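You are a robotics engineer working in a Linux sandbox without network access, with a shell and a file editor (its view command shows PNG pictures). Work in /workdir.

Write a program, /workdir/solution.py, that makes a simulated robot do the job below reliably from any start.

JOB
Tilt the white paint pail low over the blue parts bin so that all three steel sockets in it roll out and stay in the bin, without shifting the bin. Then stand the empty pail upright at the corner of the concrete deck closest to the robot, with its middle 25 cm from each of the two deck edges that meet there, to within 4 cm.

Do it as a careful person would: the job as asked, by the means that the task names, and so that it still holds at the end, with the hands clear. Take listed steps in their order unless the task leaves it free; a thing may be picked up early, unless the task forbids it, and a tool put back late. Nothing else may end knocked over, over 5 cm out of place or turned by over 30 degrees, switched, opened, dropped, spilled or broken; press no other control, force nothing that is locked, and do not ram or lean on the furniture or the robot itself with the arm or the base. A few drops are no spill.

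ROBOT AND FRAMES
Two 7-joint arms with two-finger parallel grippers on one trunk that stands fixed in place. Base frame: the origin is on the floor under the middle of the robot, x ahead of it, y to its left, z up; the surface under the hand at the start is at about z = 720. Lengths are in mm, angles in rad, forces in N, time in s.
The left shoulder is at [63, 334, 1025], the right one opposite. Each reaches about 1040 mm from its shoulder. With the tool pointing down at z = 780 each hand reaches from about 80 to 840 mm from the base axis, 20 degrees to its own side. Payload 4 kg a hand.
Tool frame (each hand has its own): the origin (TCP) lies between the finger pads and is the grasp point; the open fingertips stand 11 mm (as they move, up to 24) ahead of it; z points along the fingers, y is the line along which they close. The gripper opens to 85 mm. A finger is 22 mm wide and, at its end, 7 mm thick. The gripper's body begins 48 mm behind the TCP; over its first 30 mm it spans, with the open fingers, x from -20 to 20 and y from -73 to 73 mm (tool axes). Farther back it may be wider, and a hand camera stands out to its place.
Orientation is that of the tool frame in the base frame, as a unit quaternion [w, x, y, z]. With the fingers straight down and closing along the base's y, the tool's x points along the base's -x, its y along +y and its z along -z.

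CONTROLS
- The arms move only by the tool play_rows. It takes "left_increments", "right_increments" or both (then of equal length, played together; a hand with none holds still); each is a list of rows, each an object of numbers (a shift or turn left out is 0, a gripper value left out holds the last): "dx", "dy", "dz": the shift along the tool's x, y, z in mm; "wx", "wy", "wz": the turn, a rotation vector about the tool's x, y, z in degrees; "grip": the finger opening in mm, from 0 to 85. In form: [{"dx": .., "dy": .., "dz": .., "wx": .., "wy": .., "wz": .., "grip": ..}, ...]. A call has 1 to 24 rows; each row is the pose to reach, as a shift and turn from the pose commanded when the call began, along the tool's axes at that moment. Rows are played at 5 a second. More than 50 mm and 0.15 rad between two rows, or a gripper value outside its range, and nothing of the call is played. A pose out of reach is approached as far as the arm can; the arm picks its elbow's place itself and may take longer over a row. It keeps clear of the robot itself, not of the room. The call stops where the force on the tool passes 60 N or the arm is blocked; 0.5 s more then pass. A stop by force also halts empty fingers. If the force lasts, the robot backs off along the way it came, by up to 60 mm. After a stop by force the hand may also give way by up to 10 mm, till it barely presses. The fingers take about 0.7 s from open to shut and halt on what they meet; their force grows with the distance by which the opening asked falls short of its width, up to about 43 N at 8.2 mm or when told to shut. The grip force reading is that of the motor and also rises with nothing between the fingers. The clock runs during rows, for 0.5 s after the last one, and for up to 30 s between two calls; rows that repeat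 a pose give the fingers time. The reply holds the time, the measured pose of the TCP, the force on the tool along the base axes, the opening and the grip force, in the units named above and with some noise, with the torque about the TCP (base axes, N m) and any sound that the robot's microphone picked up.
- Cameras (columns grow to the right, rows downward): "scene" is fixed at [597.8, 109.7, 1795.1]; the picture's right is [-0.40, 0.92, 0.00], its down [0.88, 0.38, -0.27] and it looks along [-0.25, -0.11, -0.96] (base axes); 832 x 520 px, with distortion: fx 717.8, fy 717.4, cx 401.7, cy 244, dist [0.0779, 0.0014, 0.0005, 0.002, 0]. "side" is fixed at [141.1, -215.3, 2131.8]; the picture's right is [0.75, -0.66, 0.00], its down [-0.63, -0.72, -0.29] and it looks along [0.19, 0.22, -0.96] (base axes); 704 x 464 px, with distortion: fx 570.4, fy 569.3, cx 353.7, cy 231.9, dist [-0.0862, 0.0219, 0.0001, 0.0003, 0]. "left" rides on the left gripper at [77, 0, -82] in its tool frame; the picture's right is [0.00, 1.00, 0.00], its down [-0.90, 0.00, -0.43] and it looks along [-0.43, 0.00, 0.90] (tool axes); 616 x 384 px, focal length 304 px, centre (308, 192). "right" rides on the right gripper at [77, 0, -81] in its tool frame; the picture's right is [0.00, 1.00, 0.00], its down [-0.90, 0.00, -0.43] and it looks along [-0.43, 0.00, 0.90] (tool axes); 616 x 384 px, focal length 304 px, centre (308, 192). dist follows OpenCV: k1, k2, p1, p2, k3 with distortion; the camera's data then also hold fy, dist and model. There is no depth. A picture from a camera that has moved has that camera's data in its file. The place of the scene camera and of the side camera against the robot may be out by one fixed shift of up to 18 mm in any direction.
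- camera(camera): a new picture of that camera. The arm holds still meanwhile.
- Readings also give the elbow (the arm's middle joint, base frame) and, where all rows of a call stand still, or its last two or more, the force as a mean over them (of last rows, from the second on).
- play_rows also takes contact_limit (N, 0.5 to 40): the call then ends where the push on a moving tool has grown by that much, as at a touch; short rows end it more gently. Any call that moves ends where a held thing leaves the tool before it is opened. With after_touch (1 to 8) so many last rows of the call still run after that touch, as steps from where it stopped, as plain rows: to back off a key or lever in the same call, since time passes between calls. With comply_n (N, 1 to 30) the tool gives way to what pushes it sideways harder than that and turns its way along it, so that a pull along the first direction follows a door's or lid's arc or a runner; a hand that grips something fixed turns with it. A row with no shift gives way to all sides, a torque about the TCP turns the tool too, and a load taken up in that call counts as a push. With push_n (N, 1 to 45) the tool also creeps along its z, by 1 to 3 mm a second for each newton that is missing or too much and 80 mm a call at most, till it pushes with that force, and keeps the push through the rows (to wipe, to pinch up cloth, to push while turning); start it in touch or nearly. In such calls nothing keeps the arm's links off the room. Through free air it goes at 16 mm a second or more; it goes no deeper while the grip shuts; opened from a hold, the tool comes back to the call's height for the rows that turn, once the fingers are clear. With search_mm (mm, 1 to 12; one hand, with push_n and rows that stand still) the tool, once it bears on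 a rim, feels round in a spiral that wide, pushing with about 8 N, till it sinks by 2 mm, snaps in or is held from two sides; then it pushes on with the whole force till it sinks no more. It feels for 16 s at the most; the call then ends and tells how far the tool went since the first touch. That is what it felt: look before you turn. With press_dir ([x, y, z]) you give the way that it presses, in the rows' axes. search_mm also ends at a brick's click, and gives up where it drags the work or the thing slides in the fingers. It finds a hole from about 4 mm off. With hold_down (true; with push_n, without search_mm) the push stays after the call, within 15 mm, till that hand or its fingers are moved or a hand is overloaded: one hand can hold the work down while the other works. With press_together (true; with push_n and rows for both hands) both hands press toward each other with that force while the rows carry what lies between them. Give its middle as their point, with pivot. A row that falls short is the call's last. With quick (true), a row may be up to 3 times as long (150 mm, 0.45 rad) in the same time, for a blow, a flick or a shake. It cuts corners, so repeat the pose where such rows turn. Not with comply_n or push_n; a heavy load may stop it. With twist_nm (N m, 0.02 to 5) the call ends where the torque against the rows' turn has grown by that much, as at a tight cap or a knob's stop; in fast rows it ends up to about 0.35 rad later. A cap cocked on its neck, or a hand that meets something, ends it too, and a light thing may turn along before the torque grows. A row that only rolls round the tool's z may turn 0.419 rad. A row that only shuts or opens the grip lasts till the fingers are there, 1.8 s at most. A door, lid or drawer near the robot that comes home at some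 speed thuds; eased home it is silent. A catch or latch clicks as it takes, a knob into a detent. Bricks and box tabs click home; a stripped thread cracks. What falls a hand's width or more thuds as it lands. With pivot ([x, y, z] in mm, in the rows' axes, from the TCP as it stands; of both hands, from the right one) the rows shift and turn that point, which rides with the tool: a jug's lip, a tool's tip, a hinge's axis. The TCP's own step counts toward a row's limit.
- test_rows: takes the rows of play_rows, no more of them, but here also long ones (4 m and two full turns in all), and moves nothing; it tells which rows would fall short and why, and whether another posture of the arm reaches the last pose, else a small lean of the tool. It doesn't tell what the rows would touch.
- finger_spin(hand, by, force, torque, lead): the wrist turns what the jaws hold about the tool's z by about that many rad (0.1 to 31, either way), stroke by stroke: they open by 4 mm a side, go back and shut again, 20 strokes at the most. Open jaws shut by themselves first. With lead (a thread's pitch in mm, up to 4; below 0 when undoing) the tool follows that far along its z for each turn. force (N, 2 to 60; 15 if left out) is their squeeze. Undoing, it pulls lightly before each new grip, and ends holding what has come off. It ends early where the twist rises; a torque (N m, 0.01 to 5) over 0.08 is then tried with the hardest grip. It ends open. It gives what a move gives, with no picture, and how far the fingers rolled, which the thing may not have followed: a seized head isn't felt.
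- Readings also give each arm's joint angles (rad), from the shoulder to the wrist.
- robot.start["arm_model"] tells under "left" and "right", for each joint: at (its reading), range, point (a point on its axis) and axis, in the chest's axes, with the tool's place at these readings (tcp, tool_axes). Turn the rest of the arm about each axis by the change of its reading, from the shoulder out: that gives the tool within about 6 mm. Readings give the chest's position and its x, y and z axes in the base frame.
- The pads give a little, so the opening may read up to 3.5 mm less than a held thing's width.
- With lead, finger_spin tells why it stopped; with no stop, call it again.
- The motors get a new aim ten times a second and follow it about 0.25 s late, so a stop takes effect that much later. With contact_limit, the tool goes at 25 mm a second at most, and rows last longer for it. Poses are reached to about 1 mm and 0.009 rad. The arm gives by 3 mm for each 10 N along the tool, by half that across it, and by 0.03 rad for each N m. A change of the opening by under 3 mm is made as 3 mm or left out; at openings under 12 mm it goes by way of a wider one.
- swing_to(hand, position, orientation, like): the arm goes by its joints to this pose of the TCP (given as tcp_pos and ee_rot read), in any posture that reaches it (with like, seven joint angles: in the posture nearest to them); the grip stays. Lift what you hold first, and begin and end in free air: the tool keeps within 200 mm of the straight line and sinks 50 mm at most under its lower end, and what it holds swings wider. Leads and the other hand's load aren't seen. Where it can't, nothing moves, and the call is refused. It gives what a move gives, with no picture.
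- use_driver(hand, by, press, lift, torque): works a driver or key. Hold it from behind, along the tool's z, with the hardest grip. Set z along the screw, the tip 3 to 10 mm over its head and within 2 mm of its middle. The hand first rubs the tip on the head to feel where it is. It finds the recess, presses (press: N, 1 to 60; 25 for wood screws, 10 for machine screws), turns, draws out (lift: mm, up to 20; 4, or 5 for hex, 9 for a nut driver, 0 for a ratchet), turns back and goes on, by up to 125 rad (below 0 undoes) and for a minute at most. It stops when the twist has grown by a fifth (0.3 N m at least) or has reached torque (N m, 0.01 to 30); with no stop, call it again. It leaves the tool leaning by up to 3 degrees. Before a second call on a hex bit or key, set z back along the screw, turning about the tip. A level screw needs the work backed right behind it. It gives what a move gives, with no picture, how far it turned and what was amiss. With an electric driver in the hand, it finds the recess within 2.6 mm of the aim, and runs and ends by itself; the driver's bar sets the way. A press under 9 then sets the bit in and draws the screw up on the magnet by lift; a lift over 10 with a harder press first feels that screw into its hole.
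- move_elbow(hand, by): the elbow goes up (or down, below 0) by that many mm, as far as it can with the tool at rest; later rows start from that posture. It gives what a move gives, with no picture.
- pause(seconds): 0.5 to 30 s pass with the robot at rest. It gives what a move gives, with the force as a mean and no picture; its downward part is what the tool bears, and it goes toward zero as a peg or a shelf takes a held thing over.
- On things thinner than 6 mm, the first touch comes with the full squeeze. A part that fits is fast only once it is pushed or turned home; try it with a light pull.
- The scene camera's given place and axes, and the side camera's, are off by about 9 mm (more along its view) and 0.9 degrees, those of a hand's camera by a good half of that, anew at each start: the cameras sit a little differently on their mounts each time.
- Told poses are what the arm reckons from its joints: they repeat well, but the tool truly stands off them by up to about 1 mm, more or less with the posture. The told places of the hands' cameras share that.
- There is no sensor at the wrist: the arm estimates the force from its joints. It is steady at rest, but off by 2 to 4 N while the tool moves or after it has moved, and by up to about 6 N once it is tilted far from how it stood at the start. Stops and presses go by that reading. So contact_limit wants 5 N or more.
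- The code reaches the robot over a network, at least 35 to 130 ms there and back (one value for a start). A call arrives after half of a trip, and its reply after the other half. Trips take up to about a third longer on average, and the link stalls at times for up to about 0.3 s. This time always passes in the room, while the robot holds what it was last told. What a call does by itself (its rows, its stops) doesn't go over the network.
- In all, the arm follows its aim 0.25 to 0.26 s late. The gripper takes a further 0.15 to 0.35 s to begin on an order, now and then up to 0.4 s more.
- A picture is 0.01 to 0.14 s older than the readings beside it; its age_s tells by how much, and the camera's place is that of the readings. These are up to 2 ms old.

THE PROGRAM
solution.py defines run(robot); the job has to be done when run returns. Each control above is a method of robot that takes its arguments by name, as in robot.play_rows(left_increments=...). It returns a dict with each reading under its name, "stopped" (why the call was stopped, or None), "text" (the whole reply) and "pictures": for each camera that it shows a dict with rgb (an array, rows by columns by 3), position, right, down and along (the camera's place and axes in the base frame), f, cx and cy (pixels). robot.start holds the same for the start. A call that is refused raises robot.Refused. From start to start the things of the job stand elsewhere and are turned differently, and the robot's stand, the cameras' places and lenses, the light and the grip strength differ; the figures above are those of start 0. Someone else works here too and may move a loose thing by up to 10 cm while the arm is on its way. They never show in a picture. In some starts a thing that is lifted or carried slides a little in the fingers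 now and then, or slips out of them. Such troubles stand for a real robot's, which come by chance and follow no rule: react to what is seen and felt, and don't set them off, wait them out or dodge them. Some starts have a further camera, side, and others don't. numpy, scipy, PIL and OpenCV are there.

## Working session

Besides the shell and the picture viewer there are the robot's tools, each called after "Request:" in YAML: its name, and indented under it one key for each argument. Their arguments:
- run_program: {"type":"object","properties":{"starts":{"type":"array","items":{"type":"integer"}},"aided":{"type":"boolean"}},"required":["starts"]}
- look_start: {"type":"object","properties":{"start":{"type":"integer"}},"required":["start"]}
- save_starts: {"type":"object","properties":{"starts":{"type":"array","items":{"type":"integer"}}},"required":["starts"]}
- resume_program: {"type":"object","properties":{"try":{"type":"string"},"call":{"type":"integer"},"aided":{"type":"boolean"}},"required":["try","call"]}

Start 0 reads:
time: 0.0
left_tcp_pos: [364.7, 95.3, 1138.7]
left_ee_rot: [0.001, 0.0, 1.0, 0.0]
left_wrist_force: [0.0, 0.0, 0.0]
left_torque: [0.0, 0.0, 0.0]
left_gripper_width: 85.3
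left_finger_force: 0.0
left_joint angles: [0.648, 0.168, -0.007, 1.377, 0.002, 1.597, 2.487]
left_elbow: [119.0, 292.0, 1440.1]
right_tcp_pos: [404.3, -219.1, 1152.7]
right_ee_rot: [0.001, 0.0, 1.0, 0.001]
right_wrist_force: [0.0, 0.0, 0.0]
right_torque: [0.0, 0.0, 0.0]
right_gripper_width: 85.3
right_finger_force: 0.0
right_joint angles: [-0.487, 0.223, -1.026, 1.374, 0.192, 1.646, 2.63]
right_elbow: [133.9, -379.0, 1436.0]
chest position: [-0.1, -0.0, 1024.7]
chest axes: [[1.0, -0.0002, 0.0], [0.0002, 1.0, 0.0], [0.0, 0.0, 1.0]]
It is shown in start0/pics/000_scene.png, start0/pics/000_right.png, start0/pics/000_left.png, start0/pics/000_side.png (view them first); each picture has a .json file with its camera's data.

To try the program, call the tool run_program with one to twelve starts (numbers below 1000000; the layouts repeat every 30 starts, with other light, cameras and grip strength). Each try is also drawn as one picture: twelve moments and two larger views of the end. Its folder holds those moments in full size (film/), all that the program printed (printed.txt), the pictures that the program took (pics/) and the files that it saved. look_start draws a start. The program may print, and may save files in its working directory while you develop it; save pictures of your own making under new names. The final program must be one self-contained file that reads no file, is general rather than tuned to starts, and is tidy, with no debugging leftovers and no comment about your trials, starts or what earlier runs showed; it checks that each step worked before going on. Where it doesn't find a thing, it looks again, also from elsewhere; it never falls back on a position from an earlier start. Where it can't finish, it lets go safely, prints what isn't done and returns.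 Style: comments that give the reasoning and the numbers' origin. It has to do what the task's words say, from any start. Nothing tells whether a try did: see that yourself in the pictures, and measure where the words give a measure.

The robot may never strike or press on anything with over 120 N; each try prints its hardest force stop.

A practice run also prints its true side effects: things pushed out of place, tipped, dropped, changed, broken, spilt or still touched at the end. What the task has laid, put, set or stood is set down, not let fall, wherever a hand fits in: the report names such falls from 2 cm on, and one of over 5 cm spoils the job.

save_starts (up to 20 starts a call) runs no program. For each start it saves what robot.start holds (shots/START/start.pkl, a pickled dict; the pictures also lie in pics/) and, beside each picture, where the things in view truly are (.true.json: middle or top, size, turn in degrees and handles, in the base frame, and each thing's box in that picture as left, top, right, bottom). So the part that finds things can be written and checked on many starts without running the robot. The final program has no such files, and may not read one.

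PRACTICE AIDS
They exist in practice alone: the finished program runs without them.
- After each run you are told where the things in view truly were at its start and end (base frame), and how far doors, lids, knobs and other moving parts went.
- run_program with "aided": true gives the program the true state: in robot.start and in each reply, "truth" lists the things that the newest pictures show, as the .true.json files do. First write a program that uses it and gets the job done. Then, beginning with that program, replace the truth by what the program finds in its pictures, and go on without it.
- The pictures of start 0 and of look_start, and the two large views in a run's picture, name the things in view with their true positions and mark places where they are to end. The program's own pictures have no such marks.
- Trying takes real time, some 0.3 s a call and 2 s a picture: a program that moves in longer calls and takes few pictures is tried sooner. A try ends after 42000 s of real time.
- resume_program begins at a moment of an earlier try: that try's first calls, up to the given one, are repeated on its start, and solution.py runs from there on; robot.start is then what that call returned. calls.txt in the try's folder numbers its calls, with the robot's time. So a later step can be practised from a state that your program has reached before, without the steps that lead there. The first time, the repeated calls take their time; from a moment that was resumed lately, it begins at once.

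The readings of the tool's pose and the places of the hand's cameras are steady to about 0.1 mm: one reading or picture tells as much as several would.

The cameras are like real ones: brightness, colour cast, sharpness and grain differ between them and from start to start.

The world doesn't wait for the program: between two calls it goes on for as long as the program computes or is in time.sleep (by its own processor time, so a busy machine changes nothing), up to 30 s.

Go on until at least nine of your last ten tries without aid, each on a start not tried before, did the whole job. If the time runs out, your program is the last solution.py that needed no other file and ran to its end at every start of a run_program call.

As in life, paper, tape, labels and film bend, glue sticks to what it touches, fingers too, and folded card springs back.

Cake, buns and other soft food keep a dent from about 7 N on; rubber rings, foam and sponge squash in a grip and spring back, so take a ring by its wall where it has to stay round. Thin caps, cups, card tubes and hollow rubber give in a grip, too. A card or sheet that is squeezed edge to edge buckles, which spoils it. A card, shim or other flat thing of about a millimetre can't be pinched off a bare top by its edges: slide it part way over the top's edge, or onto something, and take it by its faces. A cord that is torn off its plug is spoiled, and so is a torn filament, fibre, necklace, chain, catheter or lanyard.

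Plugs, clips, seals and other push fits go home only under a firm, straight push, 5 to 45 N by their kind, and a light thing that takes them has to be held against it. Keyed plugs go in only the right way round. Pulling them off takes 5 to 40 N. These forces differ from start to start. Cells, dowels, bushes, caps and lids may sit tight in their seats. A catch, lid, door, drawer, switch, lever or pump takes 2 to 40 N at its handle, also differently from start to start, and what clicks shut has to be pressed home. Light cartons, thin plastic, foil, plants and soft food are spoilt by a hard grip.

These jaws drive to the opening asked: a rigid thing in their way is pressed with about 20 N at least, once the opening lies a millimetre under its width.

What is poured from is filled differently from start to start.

```bash
cd /workdir; ls -laR . | head -50; cat start0/pics/*.json; nproc; python3 -c "import cv2, scipy, numpy; print(cv2.__version__, scipy.__version__, numpy.__version__)"
```

```text
.:
total 16
drwxr-xr-x  4 agent agent 4096 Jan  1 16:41 .
drwxr-xr-x 22 root  root  4096 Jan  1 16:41 ..
drwxr-xr-x  2 agent agent 4096 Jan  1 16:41 pics
drwxr-xr-x  3 agent agent 4096 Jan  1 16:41 start0

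./pics:
total 8
drwxr-xr-x 2 agent agent 4096 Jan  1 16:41 .
drwxr-xr-x 4 agent agent 4096 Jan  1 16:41 ..

./start0:
total 12
drwxr-xr-x 3 agent agent 4096 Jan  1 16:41 .
drwxr-xr-x 4 agent agent 4096 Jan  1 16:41 ..
drwxr-xr-x 2 agent agent 4096 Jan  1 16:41 pics

./start0/pics:
total 1752
drwxr-xr-x 2 agent agent   4096 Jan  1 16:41 .
drwxr-xr-x 3 agent agent   4096 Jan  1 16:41 ..
-rw-r--r-- 1 agent agent    192 Jan  1  1970 000_left.json
-rw-r--r-- 1 agent agent 372595 Jan  1  1970 000_left.png
-rw-r--r-- 1 agent agent    194 Jan  1  1970 000_right.json
-rw-r--r-- 1 agent agent 340666 Jan  1  1970 000_right.png
-rw-r--r-- 1 agent agent    272 Jan  1  1970 000_scene.json
-rw-r--r-- 1 agent agent 552504 Jan  1  1970 000_scene.png
-rw-r--r-- 1 agent agent    273 Jan  1  1970 000_side.json
-rw-r--r-- 1 agent agent 495969 Jan  1  1970 000_side.png
{"position": [286.8, 95.5, 1220.3], "right": [0.0003, 1.0, 0.0019], "down": [0.9025, -0.0012, 0.4306], "along": [0.4306, 0.0016, -0.9025], "f": 304.0, "cx": 308.0, "cy": 192.0, "age_s": 0.034}{"position": [327.1, -219.2, 1234.2], "right": [0.0003, 1.0, 0.0031], "down": [0.9019, -0.0016, 0.4319], "along": [0.4319, 0.0027, -0.9019], "f": 304.0, "cx": 308.0, "cy": 192.0, "age_s": 0.045}{"position": [597.8, 109.7, 1795.1], "right": [-0.3992, 0.9169, 0.0], "down": [0.8834, 0.3847, -0.2677], "along": [-0.2454, -0.1069, -0.9635], "f": 717.8, "cx": 401.7, "cy": 244.0, "fy": 717.4, "dist": [0.0779, 0.0014, 0.0005, 0.002, 0], "model": "radial", "age_s": 0.022}{"position": [141.1, -215.3, 2131.8], "right": [0.7513, -0.66, 0.0], "down": [-0.6323, -0.7199, -0.2862], "along": [0.1889, 0.2151, -0.9582], "f": 570.4, "cx": 353.7, "cy": 231.9, "fy": 569.3, "dist": [-0.0862, 0.0219, 0.0001, 0.0003, 0], "model": "radial", "age_s": 0.038}2
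4.12.0 1.16.1 2.3.5
```

View /workdir/start0/pics/000_scene.png

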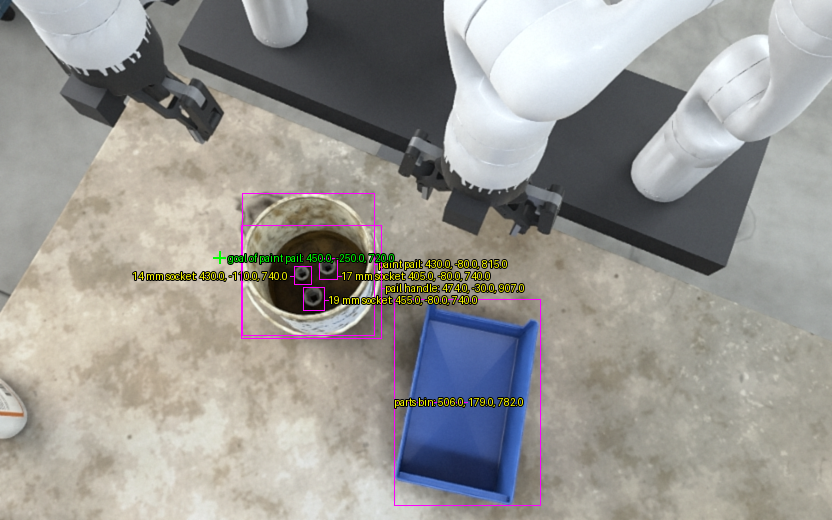

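View /workdir/start0/pics/000_side.png

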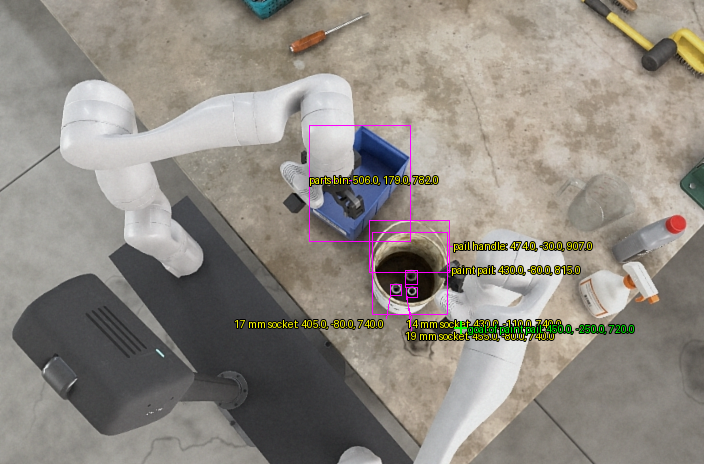

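View /workdir/start0/pics/000_left.png

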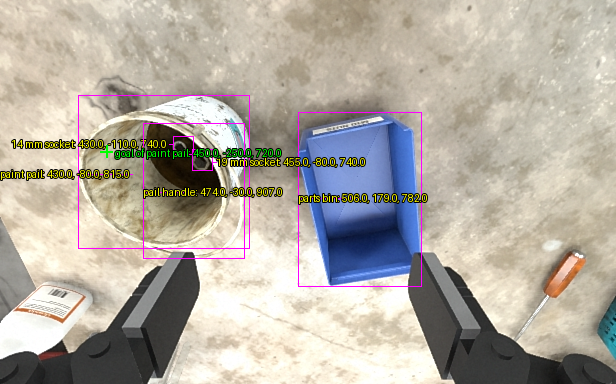

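View /workdir/start0/pics/000_right.png

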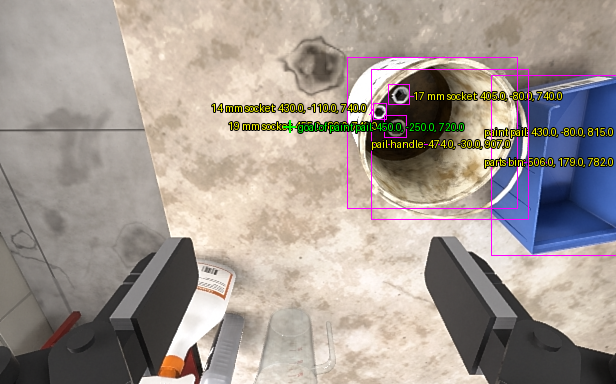

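Request:
save_starts:
  starts: [0,1,2,3,4,5,6,7,8,9,10,11,12,13,14,15,16,17,18,19]

```text
shots/0: start.pkl, pics/000_scene.true.json, pics/000_right.true.json, pics/000_left.true.json, pics/000_side.true.json
shots/1: start.pkl, pics/000_scene.true.json, pics/000_right.true.json, pics/000_left.true.json
shots/2: start.pkl, pics/000_scene.true.json, pics/000_right.true.json, pics/000_left.true.json, pics/000_side.true.json
shots/3: start.pkl, pics/000_scene.true.json, pics/000_right.true.json, pics/000_left.true.json, pics/000_side.true.json
shots/4: start.pkl, pics/000_scene.true.json, pics/000_right.true.json, pics/000_left.true.json, pics/000_side.true.json
shots/5: start.pkl, pics/000_scene.true.json, pics/000_right.true.json, pics/000_left.true.json
shots/6: start.pkl, pics/000_scene.true.json, pics/000_right.true.json, pics/000_left.true.json, pics/000_side.true.json
shots/7: start.pkl, pics/000_scene.true.json, pics/000_right.true.json, pics/000_left.true.json, pics/000_side.true.json
shots/8: start.pkl, pics/000_scene.true.json, pics/000_right.true.json, pics/000_left.true.json, pics/000_side.true.json
shots/9: start.pkl, pics/000_scene.true.json, pics/000_right.true.json, pics/000_left.true.json, pics/000_side.true.json
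shots/10: start.pkl, pics/000_scene.true.json, pics/000_right.true.json, pics/000_left.true.json, pics/000_side.true.json
shots/11: start.pkl, pics/000_scene.true.json, pics/000_right.true.json, pics/000_left.true.json, pics/000_side.true.json
shots/12: start.pkl, pics/000_scene.true.json, pics/000_right.true.json, pics/000_left.true.json, pics/000_side.true.json
shots/13: start.pkl, pics/000_scene.true.json, pics/000_right.true.json, pics/000_left.true.json
shots/14: start.pkl, pics/000_scene.true.json, pics/000_right.true.json, pics/000_left.true.json, pics/000_side.true.json
shots/15: start.pkl, pics/000_scene.true.json, pics/000_right.true.json, pics/000_left.true.json, pics/000_side.true.json
shots/16: start.pkl, pics/000_scene.true.json, pics/000_right.true.json, pics/000_left.true.json
shots/17: start.pkl, pics/000_scene.true.json, pics/000_right.true.json, pics/000_left.true.json, pics/000_side.true.json
shots/18: start.pkl, pics/000_scene.true.json, pics/000_right.true.json, pics/000_left.true.json, pics/000_side.true.json
shots/19: start.pkl, pics/000_scene.true.json, pics/000_right.true.json, pics/000_left.true.json
```

```bash
cd /workdir; ls -R shots | head -40; cat shots/0/pics/*scene.true.json; python3 -c "
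import pickle
d=pickle.load(open('shots/0/start.pkl','rb'))
for k,v in d.items():
    if k!='pictures': print(k, v)
for k,v in d['pictures'].items(): print(k,{a:b for a,b in v.items() if a!='rgb'})
"
```

```text
shots:
0
1
10
11
12
13
14
15
16
17
18
19
2
3
4
5
6
7
8
9

shots/0:
pics
start.pkl

shots/0/pics:
000_left.json
000_left.png
000_left.true.json
000_right.json
000_right.png
000_right.true.json
000_scene.json
000_scene.png
000_scene.true.json
000_side.json
000_side.png
000_side.true.json

{"time_s": 0.0, "things": [{"name": "paint pail", "centre": [430.0, -80.0, 815.0], "size": [161.0, 157.0, 190.0], "yaw": -90.0, "tilt": 0, "foot_top_z": [720.0, 910.0], "box": [242, 193, 374, 335]}, {"name": "parts bin", "centre": [506.0, 179.0, 782.0], "size": [150.0, 235.0, 125.0], "yaw": -78.0, "tilt": 0, "foot_top_z": [720.0, 845.0], "handles": [[394.0, 155.0, 785.0]], "box": [394, 299, 540, 505]}, {"name": "14 mm socket", "centre": [430.0, -110.0, 740.0], "size": [21.0, 21.0, 32.0], "yaw": -90.0, "tilt": 0, "foot_top_z": [724.0, 756.0], "box": [294, 266, 311, 284]}, {"name": "17 mm socket", "centre": [405.0, -80.0, 740.0], "size": [25.0, 25.0, 32.0], "yaw": -90.0, "tilt": 0, "foot_top_z": [724.0, 756.0], "box": [319, 258, 337, 279]}, {"name": "19 mm socket", "centre": [455.0, -80.0, 740.0], "size": [28.0, 28.0, 32.0], "yaw": -90.0, "tilt": 0, "foot_top_z": [724.0, 756.0], "box": [303, 287, 324, 310]}, {"name": "deck end", "top": [410.0, -230.0, 720.0], "size": [200.0, 280.0], "yaw": -90.0}, {"name": "pail handle", "centre": [474.0, -30.0, 907.0], "handles": [[501.0, 1.0, 914.0]], "moves": "turns", "axis": [0.75, -0.66, 0.0], "pivot": [430.0, -80.0, 896.0], "now": -0.0, "shut_open": [0.0, 160.0], "box": [241, 225, 381, 338]}]}stopped None
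text time: 0.0
left_tcp_pos: [364.7, 95.3, 1138.7]
left_ee_rot: [0.001, 0.0, 1.0, 0.0]
left_wrist_force: [0.0, 0.0, 0.0]
left_torque: [0.0, 0.0, 0.0]
left_gripper_width: 85.3
left_finger_force: 0.0
left_joint angles: [0.648, 0.168, -0.007, 1.377, 0.002, 1.597, 2.487]
left_elbow: [119.0, 292.0, 1440.1]
right_tcp_pos: [404.3, -219.1, 1152.7]
right_ee_rot: [0.001, 0.0, 1.0, 0.001]
right_wrist_force: [0.0, 0.0, 0.0]
right_torque: [0.0, 0.0, 0.0]
right_gripper_width: 85.3
right_finger_force: 0.0
right_joint angles: [-0.487, 0.223, -1.026, 1.374, 0.192, 1.646, 2.63]
right_elbow: [133.9, -379.0, 1436.0]
chest position: [-0.1, -0.0, 1024.7]
chest axes: [[1.0, -0.0002, 0.0], [0.0002, 1.0, 0.0], [0.0, 0.0, 1.0]]
time 0.0
left_tcp_pos [364.7, 95.3, 1138.7]
left_ee_rot [0.001, 0.0, 1.0, 0.0]
left_wrist_force [0.0, 0.0, 0.0]
left_torque [0.0, 0.0, 0.0]
left_gripper_width 85.3
left_finger_force 0.0
left_joint angles [0.648, 0.168, -0.007, 1.377, 0.002, 1.597, 2.487]
left_elbow [119.0, 292.0, 1440.1]
right_tcp_pos [404.3, -219.1, 1152.7]
right_ee_rot [0.001, 0.0, 1.0, 0.001]
right_wrist_force [0.0, 0.0, 0.0]
right_torque [0.0, 0.0, 0.0]
right_gripper_width 85.3
right_finger_force 0.0
right_joint angles [-0.487, 0.223, -1.026, 1.374, 0.192, 1.646, 2.63]
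right_elbow [133.9, -379.0, 1436.0]
chest position [-0.1, -0.0, 1024.7]
chest axes [[1.0, -0.0002, 0.0], [0.0002, 1.0, 0.0], [0.0, 0.0, 1.0]]
arm_model {'left': {'at': [0.64752, 0.1672, -0.00733, 1.37637, 0.00192, 1.5968, 2.48657], 'range': [[-3.05433, 3.05433], [-2.19911, 2.19911], [-3.05433, 3.05433], [0.03491, 2.53073], [-3.05433, 3.05433], [-2.04204, 2.04204], [-3.05433, 3.05433]], 'point': [[60.0, 330.0, -128.4], [63.2, 334.3, 0.0], [95.0, 318.2, 207.4], [119.1, 292.1, 414.9], [280.5, 160.1, 420.6], [364.4, 95.5, 423.4], [364.5, 95.3, 256.0]], 'axis': [[0.0, 0.0, -1.0], [0.6032, 0.7976, 0.0], [0.1328, -0.1004, 0.986], [0.6089, 0.7932, -0.0012], [0.7929, -0.6087, 0.0272], [0.6089, 0.7932, 0.0006], [0.0013, -0.0002, -1.0]], 'slides': [False, False, False, False, False, False, False], 'tcp': [364.7, 95.3, 113.9], 'tool_axes': [[-1.0, -0.0003, -0.0013], [-0.0003, 1.0, -0.0002], [0.0013, -0.0002, -1.0]]}, 'right': {'at': [-0.48712, 0.22375, -1.0259, 1.3734, 0.19164, 1.64654, 2.62969], 'range': [[-3.05433, 3.05433], [-2.19911, 2.19911], [-3.05433, 3.05433], [0.03491, 2.53073], [-3.05433, 3.05433], [-2.04204, 2.04204], [-3.05433, 3.05433]], 'point': [[60.0, -330.0, -128.4], [57.5, -334.8, 0.0], [95.8, -362.2, 205.1], [133.9, -378.7, 411.5], [311.8, -271.4, 429.1], [403.8, -219.5, 437.4], [404.1, -219.2, 269.9]], 'axis': [[0.0, 0.0, 1.0], [0.4681, 0.8837, 0.0], [-0.1961, 0.1039, -0.9751], [-0.4941, 0.8484, 0.1897], [-0.869, -0.4886, -0.0785], [-0.4901, 0.8717, -0.0002], [-0.0025, -0.0012, 1.0]], 'slides': [False, False, False, False, False, False, False], 'tcp': [404.5, -219.0, 127.9], 'tool_axes': [[-1.0, -0.0002, -0.0025], [-0.0002, 1.0, 0.0012], [0.0025, 0.0012, -1.0]]}}
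scene {'position': array([ 597.8,  109.7, 1795.1]), 'right': array([-0.3992,  0.9169,  0.    ]), 'down': array([ 0.8834,  0.3847, -0.2677]), 'along': array([-0.2454, -0.1069, -0.9635]), 'f': 717.8, 'cx': 401.7, 'cy': 244.0, 'fy': 717.4, 'dist': array([0.0779, 0.0014, 0.0005, 0.002 , 0.    ]), 'model': 'radial', 'age_s': 0.022}
right {'position': array([ 327.1, -219.2, 1234.2]), 'right': array([3.0e-04, 1.0e+00, 3.1e-03]), 'down': array([ 0.9019, -0.0016,  0.4319]), 'along': array([ 0.4319,  0.0027, -0.9019]), 'f': 304.0, 'cx': 308.0, 'cy': 192.0, 'age_s': 0.045}
left {'position': array([ 286.8,   95.5, 1220.3]), 'right': array([3.0e-04, 1.0e+00, 1.9e-03]), 'down': array([ 0.9025, -0.0012,  0.4306]), 'along': array([ 0.4306,  0.0016, -0.9025]), 'f': 304.0, 'cx': 308.0, 'cy': 192.0, 'age_s': 0.034}
side {'position': array([ 141.1, -215.3, 2131.8]), 'right': array([ 0.7513, -0.66  ,  0.    ]), 'down': array([-0.6323, -0.7199, -0.2862]), 'along': array([ 0.1889,  0.2151, -0.9582]), 'f': 570.4, 'cx': 353.7, 'cy': 231.9, 'fy': 569.3, 'dist': array([-0.0862,  0.0219,  0.0001,  0.0003,  0.    ]), 'model': 'radial', 'age_s': 0.038}
```

Request:
save_starts:
  starts: [20,21,22,23,24,25,26,27,28,29,30,31,32,33,34,35,36,37,38,39]

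```text
shots/20: start.pkl, pics/000_scene.true.json, pics/000_right.true.json, pics/000_left.true.json
shots/21: start.pkl, pics/000_scene.true.json, pics/000_right.true.json, pics/000_left.true.json, pics/000_side.true.json
shots/22: start.pkl, pics/000_scene.true.json, pics/000_right.true.json, pics/000_left.true.json, pics/000_side.true.json
shots/23: start.pkl, pics/000_scene.true.json, pics/000_right.true.json, pics/000_left.true.json, pics/000_side.true.json
shots/24: start.pkl, pics/000_scene.true.json, pics/000_right.true.json, pics/000_left.true.json, pics/000_side.true.json
shots/25: start.pkl, pics/000_scene.true.json, pics/000_right.true.json, pics/000_left.true.json
shots/26: start.pkl, pics/000_scene.true.json, pics/000_right.true.json, pics/000_left.true.json, pics/000_side.true.json
shots/27: start.pkl, pics/000_scene.true.json, pics/000_right.true.json, pics/000_left.true.json, pics/000_side.true.json
shots/28: start.pkl, pics/000_scene.true.json, pics/000_right.true.json, pics/000_left.true.json, pics/000_side.true.json
shots/29: start.pkl, pics/000_scene.true.json, pics/000_right.true.json, pics/000_left.true.json, pics/000_side.true.json
shots/30: start.pkl, pics/000_scene.true.json, pics/000_right.true.json, pics/000_left.true.json, pics/000_side.true.json
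shots/31: start.pkl, pics/000_scene.true.json, pics/000_right.true.json, pics/000_left.true.json
shots/32: start.pkl, pics/000_scene.true.json, pics/000_right.true.json, pics/000_left.true.json
shots/33: start.pkl, pics/000_scene.true.json, pics/000_right.true.json, pics/000_left.true.json, pics/000_side.true.json
shots/34: start.pkl, pics/000_scene.true.json, pics/000_right.true.json, pics/000_left.true.json, pics/000_side.true.json
shots/35: start.pkl, pics/000_scene.true.json, pics/000_right.true.json, pics/000_left.true.json, pics/000_side.true.json
shots/36: start.pkl, pics/000_scene.true.json, pics/000_right.true.json, pics/000_left.true.json, pics/000_side.true.json
shots/37: start.pkl, pics/000_scene.true.json, pics/000_right.true.json, pics/000_left.true.json, pics/000_side.true.json
shots/38: start.pkl, pics/000_scene.true.json, pics/000_right.true.json, pics/000_left.true.json
shots/39: start.pkl, pics/000_scene.true.json, pics/000_right.true.json, pics/000_left.true.json, pics/000_side.true.json
```

```bash
cd /workdir; mkdir -p dev; cat > dev/common.py <<'E'
import pickle, json, glob, numpy as np, cv2
def load(s):
    d=pickle.load(open(f'/workdir/shots/{s}/start.pkl','rb'))
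    th={}
    for f in glob.glob(f'/workdir/shots/{s}/pics/*.true.json'):
        for t in json.load(open(f))['things']:
            th[t['name']]=t
    return d,th
E
cd dev; python3 -c "
from common import *
for s in range(40):
    d,t=load(s)
    p=t['paint pail'];b=t['parts bin'];e=t.get('deck end',{});h=t['pail handle']
    print(s,'P',p['centre'],p['size'],p['yaw'],'B',b['centre'],b['size'],b['yaw'],'E',e.get('top'),e.get('yaw'),'H',h['centre'],h['now'], [k for k in t if k not in ('paint pail','parts bin','deck end','pail handle') and 'socket' not in k])
for s in range(40):
    d,t=load(s)
    print(s,d['left_tcp_pos'],d['right_tcp_pos'],d['chest position'],d['pictures']['scene']['position'],d['pictures']['scene']['rgb'].shape,d['pictures']['left']['rgb'].shape,d['pictures']['left']['f'],d['pictures']['left'].get('dist'))
"
```

```text
0 P [430.0, -80.0, 815.0] [161.0, 157.0, 190.0] -90.0 B [506.0, 179.0, 782.0] [150.0, 235.0, 125.0] -78.0 E [410.0, -230.0, 720.0] -90.0 H [474.0, -30.0, 907.0] -0.0 []
1 P [430.0, -80.0, 815.0] [161.0, 157.0, 190.0] -90.0 B [311.0, 159.0, 782.0] [150.0, 235.0, 125.0] 18.0 E [410.0, -230.0, 720.0] -90.0 H [474.0, -30.0, 907.0] -0.0 []
2 P [430.0, -80.0, 815.0] [161.0, 157.0, 190.0] -90.0 B [688.0, 204.0, 782.0] [150.0, 235.0, 125.0] -56.0 E [410.0, -230.0, 720.0] -90.0 H [474.0, -30.0, 907.0] -0.0 []
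3 P [480.0, -80.0, 815.0] [161.0, 157.0, 190.0] -90.0 B [456.0, 364.0, 782.0] [150.0, 235.0, 125.0] -43.0 E [460.0, -230.0, 720.0] -90.0 H [524.0, -30.0, 907.0] -0.0 []
4 P [430.0, -130.0, 815.0] [161.0, 157.0, 190.0] -90.0 B [434.0, 303.0, 782.0] [150.0, 235.0, 125.0] 145.0 E [410.0, -280.0, 720.0] -90.0 H [474.0, -80.0, 907.0] -0.0 []
5 P [430.0, -30.0, 815.0] [161.0, 157.0, 190.0] -90.0 B [462.0, 497.0, 782.0] [150.0, 235.0, 125.0] 116.0 E [410.0, -180.0, 720.0] -90.0 H [474.0, 20.0, 907.0] -0.0 []
6 P [480.0, -80.0, 815.0] [161.0, 157.0, 190.0] -90.0 B [358.0, 358.0, 782.0] [150.0, 235.0, 125.0] 55.0 E [460.0, -230.0, 720.0] -90.0 H [524.0, -30.0, 907.0] -0.0 []
7 P [430.0, -80.0, 815.0] [161.0, 157.0, 190.0] -90.0 B [341.0, 361.0, 782.0] [150.0, 235.0, 125.0] -105.0 E [410.0, -230.0, 720.0] -90.0 H [474.0, -30.0, 907.0] -0.0 []
8 P [430.0, -30.0, 815.0] [161.0, 157.0, 190.0] -90.0 B [554.0, 388.0, 782.0] [150.0, 235.0, 125.0] -6.0 E [410.0, -180.0, 720.0] -90.0 H [474.0, 20.0, 907.0] -0.0 []
9 P [430.0, -80.0, 815.0] [161.0, 157.0, 190.0] -90.0 B [464.0, 426.0, 782.0] [150.0, 235.0, 125.0] -46.0 E [410.0, -230.0, 720.0] -90.0 H [474.0, -30.0, 907.0] -0.0 []
10 P [430.0, -80.0, 815.0] [161.0, 157.0, 190.0] -90.0 B [658.0, 171.0, 782.0] [150.0, 235.0, 125.0] 149.0 E [410.0, -230.0, 720.0] -90.0 H [474.0, -30.0, 907.0] -0.0 []
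11 P [430.0, -30.0, 815.0] [161.0, 157.0, 190.0] -90.0 B [404.0, 450.0, 782.0] [150.0, 235.0, 125.0] 126.0 E [410.0, -180.0, 720.0] -90.0 H [474.0, 20.0, 907.0] -0.0 []
12 P [430.0, -80.0, 815.0] [161.0, 157.0, 190.0] -90.0 B [416.0, 437.0, 782.0] [150.0, 235.0, 125.0] 178.0 E [410.0, -230.0, 720.0] -90.0 H [474.0, -30.0, 907.0] -0.0 []
13 P [430.0, -130.0, 815.0] [161.0, 157.0, 190.0] -90.0 B [495.0, 369.0, 782.0] [150.0, 235.0, 125.0] -38.0 E [410.0, -280.0, 720.0] -90.0 H [474.0, -80.0, 907.0] -0.0 []
14 P [480.0, -80.0, 815.0] [161.0, 157.0, 190.0] -90.0 B [379.0, 326.0, 782.0] [150.0, 235.0, 125.0] 75.0 E [460.0, -230.0, 720.0] -90.0 H [524.0, -30.0, 907.0] -0.0 []
15 P [430.0, -80.0, 815.0] [161.0, 157.0, 190.0] -90.0 B [399.0, 383.0, 782.0] [150.0, 235.0, 125.0] 129.0 E [410.0, -230.0, 720.0] -90.0 H [474.0, -30.0, 907.0] -0.0 []
16 P [480.0, -80.0, 815.0] [161.0, 157.0, 190.0] -90.0 B [560.0, 335.0, 782.0] [150.0, 235.0, 125.0] -172.0 E [460.0, -230.0, 720.0] -90.0 H [524.0, -30.0, 907.0] -0.0 []
17 P [480.0, -130.0, 815.0] [161.0, 157.0, 190.0] -90.0 B [566.0, 122.0, 782.0] [150.0, 235.0, 125.0] -137.0 E [460.0, -280.0, 720.0] -90.0 H [524.0, -80.0, 907.0] -0.0 []
18 P [480.0, -30.0, 815.0] [161.0, 157.0, 190.0] -90.0 B [375.0, 336.0, 782.0] [150.0, 235.0, 125.0] 8.0 E [460.0, -180.0, 720.0] -90.0 H [524.0, 20.0, 907.0] -0.0 []
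19 P [430.0, -130.0, 815.0] [161.0, 157.0, 190.0] -90.0 B [427.0, 91.0, 782.0] [150.0, 235.0, 125.0] 92.0 E [410.0, -280.0, 720.0] -90.0 H [474.0, -80.0, 907.0] -0.0 []
20 P [430.0, -30.0, 815.0] [161.0, 157.0, 190.0] -90.0 B [391.0, 311.0, 782.0] [150.0, 235.0, 125.0] -86.0 E [410.0, -180.0, 720.0] -90.0 H [474.0, 20.0, 907.0] -0.0 ['degreaser bottle trigger']
21 P [480.0, -80.0, 815.0] [161.0, 157.0, 190.0] -90.0 B [346.0, 229.0, 782.0] [150.0, 235.0, 125.0] 16.0 E [460.0, -230.0, 720.0] -90.0 H [524.0, -30.0, 907.0] -0.0 []
22 P [430.0, -80.0, 815.0] [161.0, 157.0, 190.0] -90.0 B [536.0, 437.0, 782.0] [150.0, 235.0, 125.0] -87.0 E [410.0, -230.0, 720.0] -90.0 H [474.0, -30.0, 907.0] -0.0 []
23 P [430.0, -80.0, 815.0] [161.0, 157.0, 190.0] -90.0 B [653.0, 152.0, 782.0] [150.0, 235.0, 125.0] 67.0 E [410.0, -230.0, 720.0] -90.0 H [474.0, -30.0, 907.0] -0.0 []
24 P [430.0, -80.0, 815.0] [161.0, 157.0, 190.0] -90.0 B [520.0, 175.0, 782.0] [150.0, 235.0, 125.0] -11.0 E [410.0, -230.0, 720.0] -90.0 H [474.0, -30.0, 907.0] -0.0 []
25 P [430.0, -30.0, 815.0] [161.0, 157.0, 190.0] -90.0 B [342.0, 218.0, 782.0] [150.0, 235.0, 125.0] -19.0 E [410.0, -180.0, 720.0] -90.0 H [474.0, 20.0, 907.0] -0.0 []
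26 P [480.0, -30.0, 815.0] [161.0, 157.0, 190.0] -90.0 B [560.0, 477.0, 782.0] [150.0, 235.0, 125.0] -87.0 E [460.0, -180.0, 720.0] -90.0 H [524.0, 20.0, 907.0] -0.0 []
27 P [430.0, -80.0, 815.0] [161.0, 157.0, 190.0] -90.0 B [517.0, 215.0, 782.0] [150.0, 235.0, 125.0] 5.0 E [410.0, -230.0, 720.0] -90.0 H [474.0, -30.0, 907.0] -0.0 []
28 P [430.0, -130.0, 815.0] [161.0, 157.0, 190.0] -90.0 B [365.0, 385.0, 782.0] [150.0, 235.0, 125.0] 137.0 E [410.0, -280.0, 720.0] -90.0 H [474.0, -80.0, 907.0] -0.0 []
29 P [430.0, -130.0, 815.0] [161.0, 157.0, 190.0] -90.0 B [705.0, 212.0, 782.0] [150.0, 235.0, 125.0] -134.0 E [410.0, -280.0, 720.0] -90.0 H [474.0, -80.0, 907.0] -0.0 []
30 P [430.0, -80.0, 815.0] [161.0, 157.0, 190.0] -90.0 B [506.0, 179.0, 782.0] [150.0, 235.0, 125.0] -78.0 E [410.0, -230.0, 720.0] -90.0 H [474.0, -30.0, 907.0] -0.0 []
31 P [430.0, -80.0, 815.0] [161.0, 157.0, 190.0] -90.0 B [311.0, 159.0, 782.0] [150.0, 235.0, 125.0] 18.0 E [410.0, -230.0, 720.0] -90.0 H [474.0, -30.0, 907.0] -0.0 []
32 P [430.0, -80.0, 815.0] [161.0, 157.0, 190.0] -90.0 B [688.0, 204.0, 782.0] [150.0, 235.0, 125.0] -56.0 E [410.0, -230.0, 720.0] -90.0 H [474.0, -30.0, 907.0] -0.0 []
33 P [480.0, -80.0, 815.0] [161.0, 157.0, 190.0] -90.0 B [456.0, 364.0, 782.0] [150.0, 235.0, 125.0] -43.0 E [460.0, -230.0, 720.0] -90.0 H [524.0, -30.0, 907.0] -0.0 []
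34 P [430.0, -130.0, 815.0] [161.0, 157.0, 190.0] -90.0 B [434.0, 303.0, 782.0] [150.0, 235.0, 125.0] 145.0 E [410.0, -280.0, 720.0] -90.0 H [474.0, -80.0, 907.0] -0.0 []
35 P [430.0, -30.0, 815.0] [161.0, 157.0, 190.0] -90.0 B [462.0, 497.0, 782.0] [150.0, 235.0, 125.0] 116.0 E [410.0, -180.0, 720.0] -90.0 H [474.0, 20.0, 907.0] -0.0 []
36 P [480.0, -80.0, 815.0] [161.0, 157.0, 190.0] -90.0 B [358.0, 358.0, 782.0] [150.0, 235.0, 125.0] 55.0 E [460.0, -230.0, 720.0] -90.0 H [524.0, -30.0, 907.0] -0.0 []
37 P [430.0, -80.0, 815.0] [161.0, 157.0, 190.0] -90.0 B [341.0, 361.0, 782.0] [150.0, 235.0, 125.0] -105.0 E [410.0, -230.0, 720.0] -90.0 H [474.0, -30.0, 907.0] -0.0 []
38 P [430.0, -30.0, 815.0] [161.0, 157.0, 190.0] -90.0 B [554.0, 388.0, 782.0] [150.0, 235.0, 125.0] -6.0 E [410.0, -180.0, 720.0] -90.0 H [474.0, 20.0, 907.0] -0.0 []
39 P [430.0, -80.0, 815.0] [161.0, 157.0, 190.0] -90.0 B [464.0, 426.0, 782.0] [150.0, 235.0, 125.0] -46.0 E [410.0, -230.0, 720.0] -90.0 H [474.0, -30.0, 907.0] -0.0 []
0 [364.7, 95.3, 1138.7] [404.3, -219.1, 1152.7] [-0.1, -0.0, 1024.7] [ 597.8  109.7 1795.1] (520, 832, 3) (384, 616, 3) 304.0 None
1 [370.1, 64.7, 1190.5] [401.3, -224.1, 1172.0] [-0.1, 0.1, 1024.7] [ 223.6   -8.7 1873.3] (520, 832, 3) (384, 616, 3) 304.0 None
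2 [435.1, 148.4, 1105.9] [341.1, -159.0, 1178.5] [0.0, -0.1, 1024.8] [ 584.8   55.4 1821.8] (520, 832, 3) (384, 616, 3) 304.0 None
3 [431.0, 159.8, 1106.1] [350.4, -136.0, 1172.5] [-0.0, 0.0, 1024.9] [ 519.7  266.7 1907.3] (520, 832, 3) (384, 616, 3) 304.0 None
4 [360.4, 107.8, 1201.7] [331.9, -176.7, 1195.3] [-0.1, 0.1, 1024.9] [ 448.4  161.4 1909.3] (520, 832, 3) (384, 616, 3) 304.0 None
5 [354.8, 292.9, 1195.7] [455.8, -59.2, 1139.4] [-0.1, -0.0, 1024.8] [ 405.5  338.7 1930. ] (520, 832, 3) (384, 616, 3) 304.0 None
6 [351.9, 134.0, 1172.2] [421.7, -183.5, 1106.0] [0.0, 0.0, 1024.8] [ 546.7   68.  1927.1] (520, 832, 3) (384, 616, 3) 304.0 None
7 [411.1, 206.8, 1106.5] [420.1, -186.8, 1106.7] [0.1, 0.0, 1024.7] [ 339.4  414.8 2233. ] (520, 832, 3) (384, 616, 3) 304.0 None
8 [414.1, 200.5, 1143.8] [357.8, -116.2, 1200.4] [0.0, 0.0, 1024.8] [ 545.3  159.8 1887. ] (520, 832, 3) (384, 616, 3) 304.0 None
9 [412.6, 203.5, 1106.6] [360.7, -107.1, 1183.2] [0.0, 0.0, 1024.8] [ 649.7  312.5 1887.1] (520, 832, 3) (384, 616, 3) 304.0 None
10 [359.7, 111.4, 1162.3] [319.9, -198.1, 1193.2] [-0.2, 0.1, 1024.8] [ 712.8  180.8 1766.9] (520, 832, 3) (384, 616, 3) 304.0 None
11 [308.5, 215.5, 1225.3] [445.3, -114.0, 1106.0] [-0.0, -0.0, 1024.9] [ 660.3   97.1 1891.5] (520, 832, 3) (384, 616, 3) 304.0 None
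12 [338.3, 163.9, 1178.8] [360.5, -105.6, 1187.8] [0.1, 0.0, 1024.9] [ 429.2  358.3 2277.6] (520, 832, 3) (384, 616, 3) 304.0 None
13 [436.4, 144.4, 1136.0] [337.2, -167.1, 1192.5] [0.1, -0.2, 1024.9] [ 289.3  223.6 2273.5] (520, 832, 3) (384, 616, 3) 304.0 None
14 [331.2, 179.0, 1195.9] [343.9, -153.0, 1211.7] [0.0, -0.0, 1024.6] [ 455.9  397.4 2219. ] (520, 832, 3) (384, 616, 3) 304.0 None
15 [415.2, 197.1, 1130.5] [355.0, -125.1, 1148.7] [-0.1, 0.1, 1024.8] [ 261.6  334.3 2263.2] (520, 832, 3) (384, 616, 3) 304.0 None
16 [336.7, 167.8, 1176.8] [431.4, -160.3, 1106.2] [-0.0, 0.1, 1024.8] [ 592.6  164.3 1885.6] (520, 832, 3) (384, 616, 3) 304.0 None
17 [366.2, 84.3, 1183.0] [384.8, -251.8, 1191.4] [-0.0, -0.1, 1024.7] [ 681.4   54.4 1801.5] (520, 832, 3) (384, 616, 3) 304.0 None
18 [319.0, 201.0, 1230.6] [438.1, -140.0, 1106.2] [-0.1, -0.1, 1024.6] [ 504.9  227.1 1894.7] (520, 832, 3) (384, 616, 3) 304.0 None
19 [449.0, 99.0, 1105.8] [345.9, -303.6, 1215.4] [0.0, 0.2, 1024.7] [ 338.9 -168.1 1821.1] (520, 832, 3) (384, 616, 3) 304.0 None
20 [340.9, 160.7, 1175.1] [418.5, -189.4, 1137.3] [-0.1, 0.0, 1024.7] [ 365.3  219.5 2215.3] (520, 832, 3) (384, 616, 3) 304.0 None
21 [426.9, 171.2, 1138.0] [398.0, -230.7, 1177.3] [0.0, 0.1, 1024.8] [ 300.9 -103.8 1895.3] (520, 832, 3) (384, 616, 3) 304.0 None
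22 [318.5, 201.9, 1226.5] [357.7, -117.5, 1164.9] [0.0, -0.2, 1024.8] [ 694.4 -112.1 1852.8] (520, 832, 3) (384, 616, 3) 304.0 None
23 [358.4, 113.8, 1186.4] [335.3, -171.2, 1207.5] [-0.1, 0.2, 1025.0] [ 771.4 -168.5 1741.9] (520, 832, 3) (384, 616, 3) 304.0 None
24 [364.3, 93.3, 1163.5] [402.3, -222.5, 1128.4] [-0.0, -0.0, 1024.8] [ 746.1   15.3 1767.3] (520, 832, 3) (384, 616, 3) 304.0 None
25 [428.0, 167.6, 1105.7] [346.8, -144.9, 1203.6] [-0.0, 0.0, 1024.9] [ 212.1  135.2 1861.1] (520, 832, 3) (384, 616, 3) 304.0 None
26 [402.3, 221.4, 1130.3] [354.9, -123.8, 1154.2] [-0.0, 0.1, 1024.8] [ 641.2  139.4 1898.9] (520, 832, 3) (384, 616, 3) 304.0 None
27 [366.8, 83.5, 1200.1] [332.0, -176.9, 1197.1] [-0.1, 0.0, 1024.9] [ 414.1 -344.7 1782.9] (520, 832, 3) (384, 616, 3) 304.0 None
28 [342.8, 155.3, 1165.6] [421.4, -184.6, 1129.0] [0.0, 0.1, 1024.7] [ 420.4  185.  1957. ] (520, 832, 3) (384, 616, 3) 304.0 None
29 [443.8, 119.3, 1126.9] [379.9, -259.7, 1177.0] [0.1, 0.0, 1024.9] [ 683.4  165.9 1816.2] (520, 832, 3) (384, 616, 3) 304.0 None
30 [350.0, 137.3, 1161.6] [315.8, -204.8, 1202.0] [0.1, -0.0, 1024.9] [ 503.    39.8 1819.9] (520, 832, 3) (384, 616, 3) 304.0 None
31 [366.7, 84.2, 1137.6] [411.0, -206.1, 1155.3] [-0.1, -0.1, 1024.8] [ 244.   -36.1 1874.7] (520, 832, 3) (384, 616, 3) 304.0 None
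32 [430.6, 160.6, 1126.6] [421.1, -185.4, 1142.2] [-0.0, -0.0, 1024.8] [ 642.3   82.8 1812. ] (520, 832, 3) (384, 616, 3) 304.0 None
33 [410.9, 205.6, 1158.8] [417.8, -191.6, 1106.4] [0.1, -0.2, 1024.9] [ 490.1   53.7 1927.6] (520, 832, 3) (384, 616, 3) 304.0 None
34 [447.5, 103.8, 1106.3] [341.4, -158.0, 1177.9] [0.1, 0.2, 1025.0] [ 676.   -20.2 1869.6] (520, 832, 3) (384, 616, 3) 304.0 None
35 [372.3, 270.7, 1149.4] [371.5, -60.5, 1160.4] [0.1, -0.0, 1024.8] [ 480.9  -82.  1908.1] (520, 832, 3) (384, 616, 3) 304.0 None
36 [327.1, 185.6, 1195.1] [347.6, -142.9, 1176.3] [0.1, 0.1, 1024.8] [ 618.1  356.7 1866.9] (520, 832, 3) (384, 616, 3) 304.0 None
37 [328.7, 182.9, 1206.7] [441.0, -129.9, 1106.2] [0.1, 0.2, 1024.7] [ 355.8  237.3 1914.5] (520, 832, 3) (384, 616, 3) 304.0 None
38 [419.8, 186.9, 1147.8] [361.2, -106.0, 1183.9] [-0.1, -0.3, 1024.8] [ 538.6  255.1 1878.3] (520, 832, 3) (384, 616, 3) 304.0 None
39 [421.9, 183.4, 1106.4] [360.0, -109.1, 1152.8] [-0.0, 0.0, 1024.8] [ 465.1  240.6 1932.8] (520, 832, 3) (384, 616, 3) 304.0 None
```

```bash
cd /workdir/dev; cat > montage.py <<'E'
from common import *
import sys
def montage(ims, cols, w=None):
    if w: ims=[cv2.resize(i,(w,int(i.shape[0]*w/i.shape[1])),interpolation=cv2.INTER_AREA) for i in ims]
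    H=max(i.shape[0] for i in ims); W=max(i.shape[1] for i in ims)
    rows=(len(ims)+cols-1)//cols
    o=np.zeros((rows*H,cols*W,3),np.uint8)
    for k,i in enumerate(ims):
        r,c=divmod(k,cols); o[r*H:r*H+i.shape[0],c*W:c*W+i.shape[1]]=i
    return o
if __name__=='__main__':
    for cam in ['scene','right','left','side']:
        ims=[]
        for s in range(1,17):
            d,t=load(s)
            if cam not in d['pictures']: continue
            i=d['pictures'][cam]['rgb'][:,:,::-1].copy()
            cv2.putText(i,str(s),(10,30),0,1,(0,0,255),2); ims.append(i)
        cv2.imwrite(f'm_{cam}.png',montage(ims,4,480))
E
python3 montage.py
```

```text
(no output)
```

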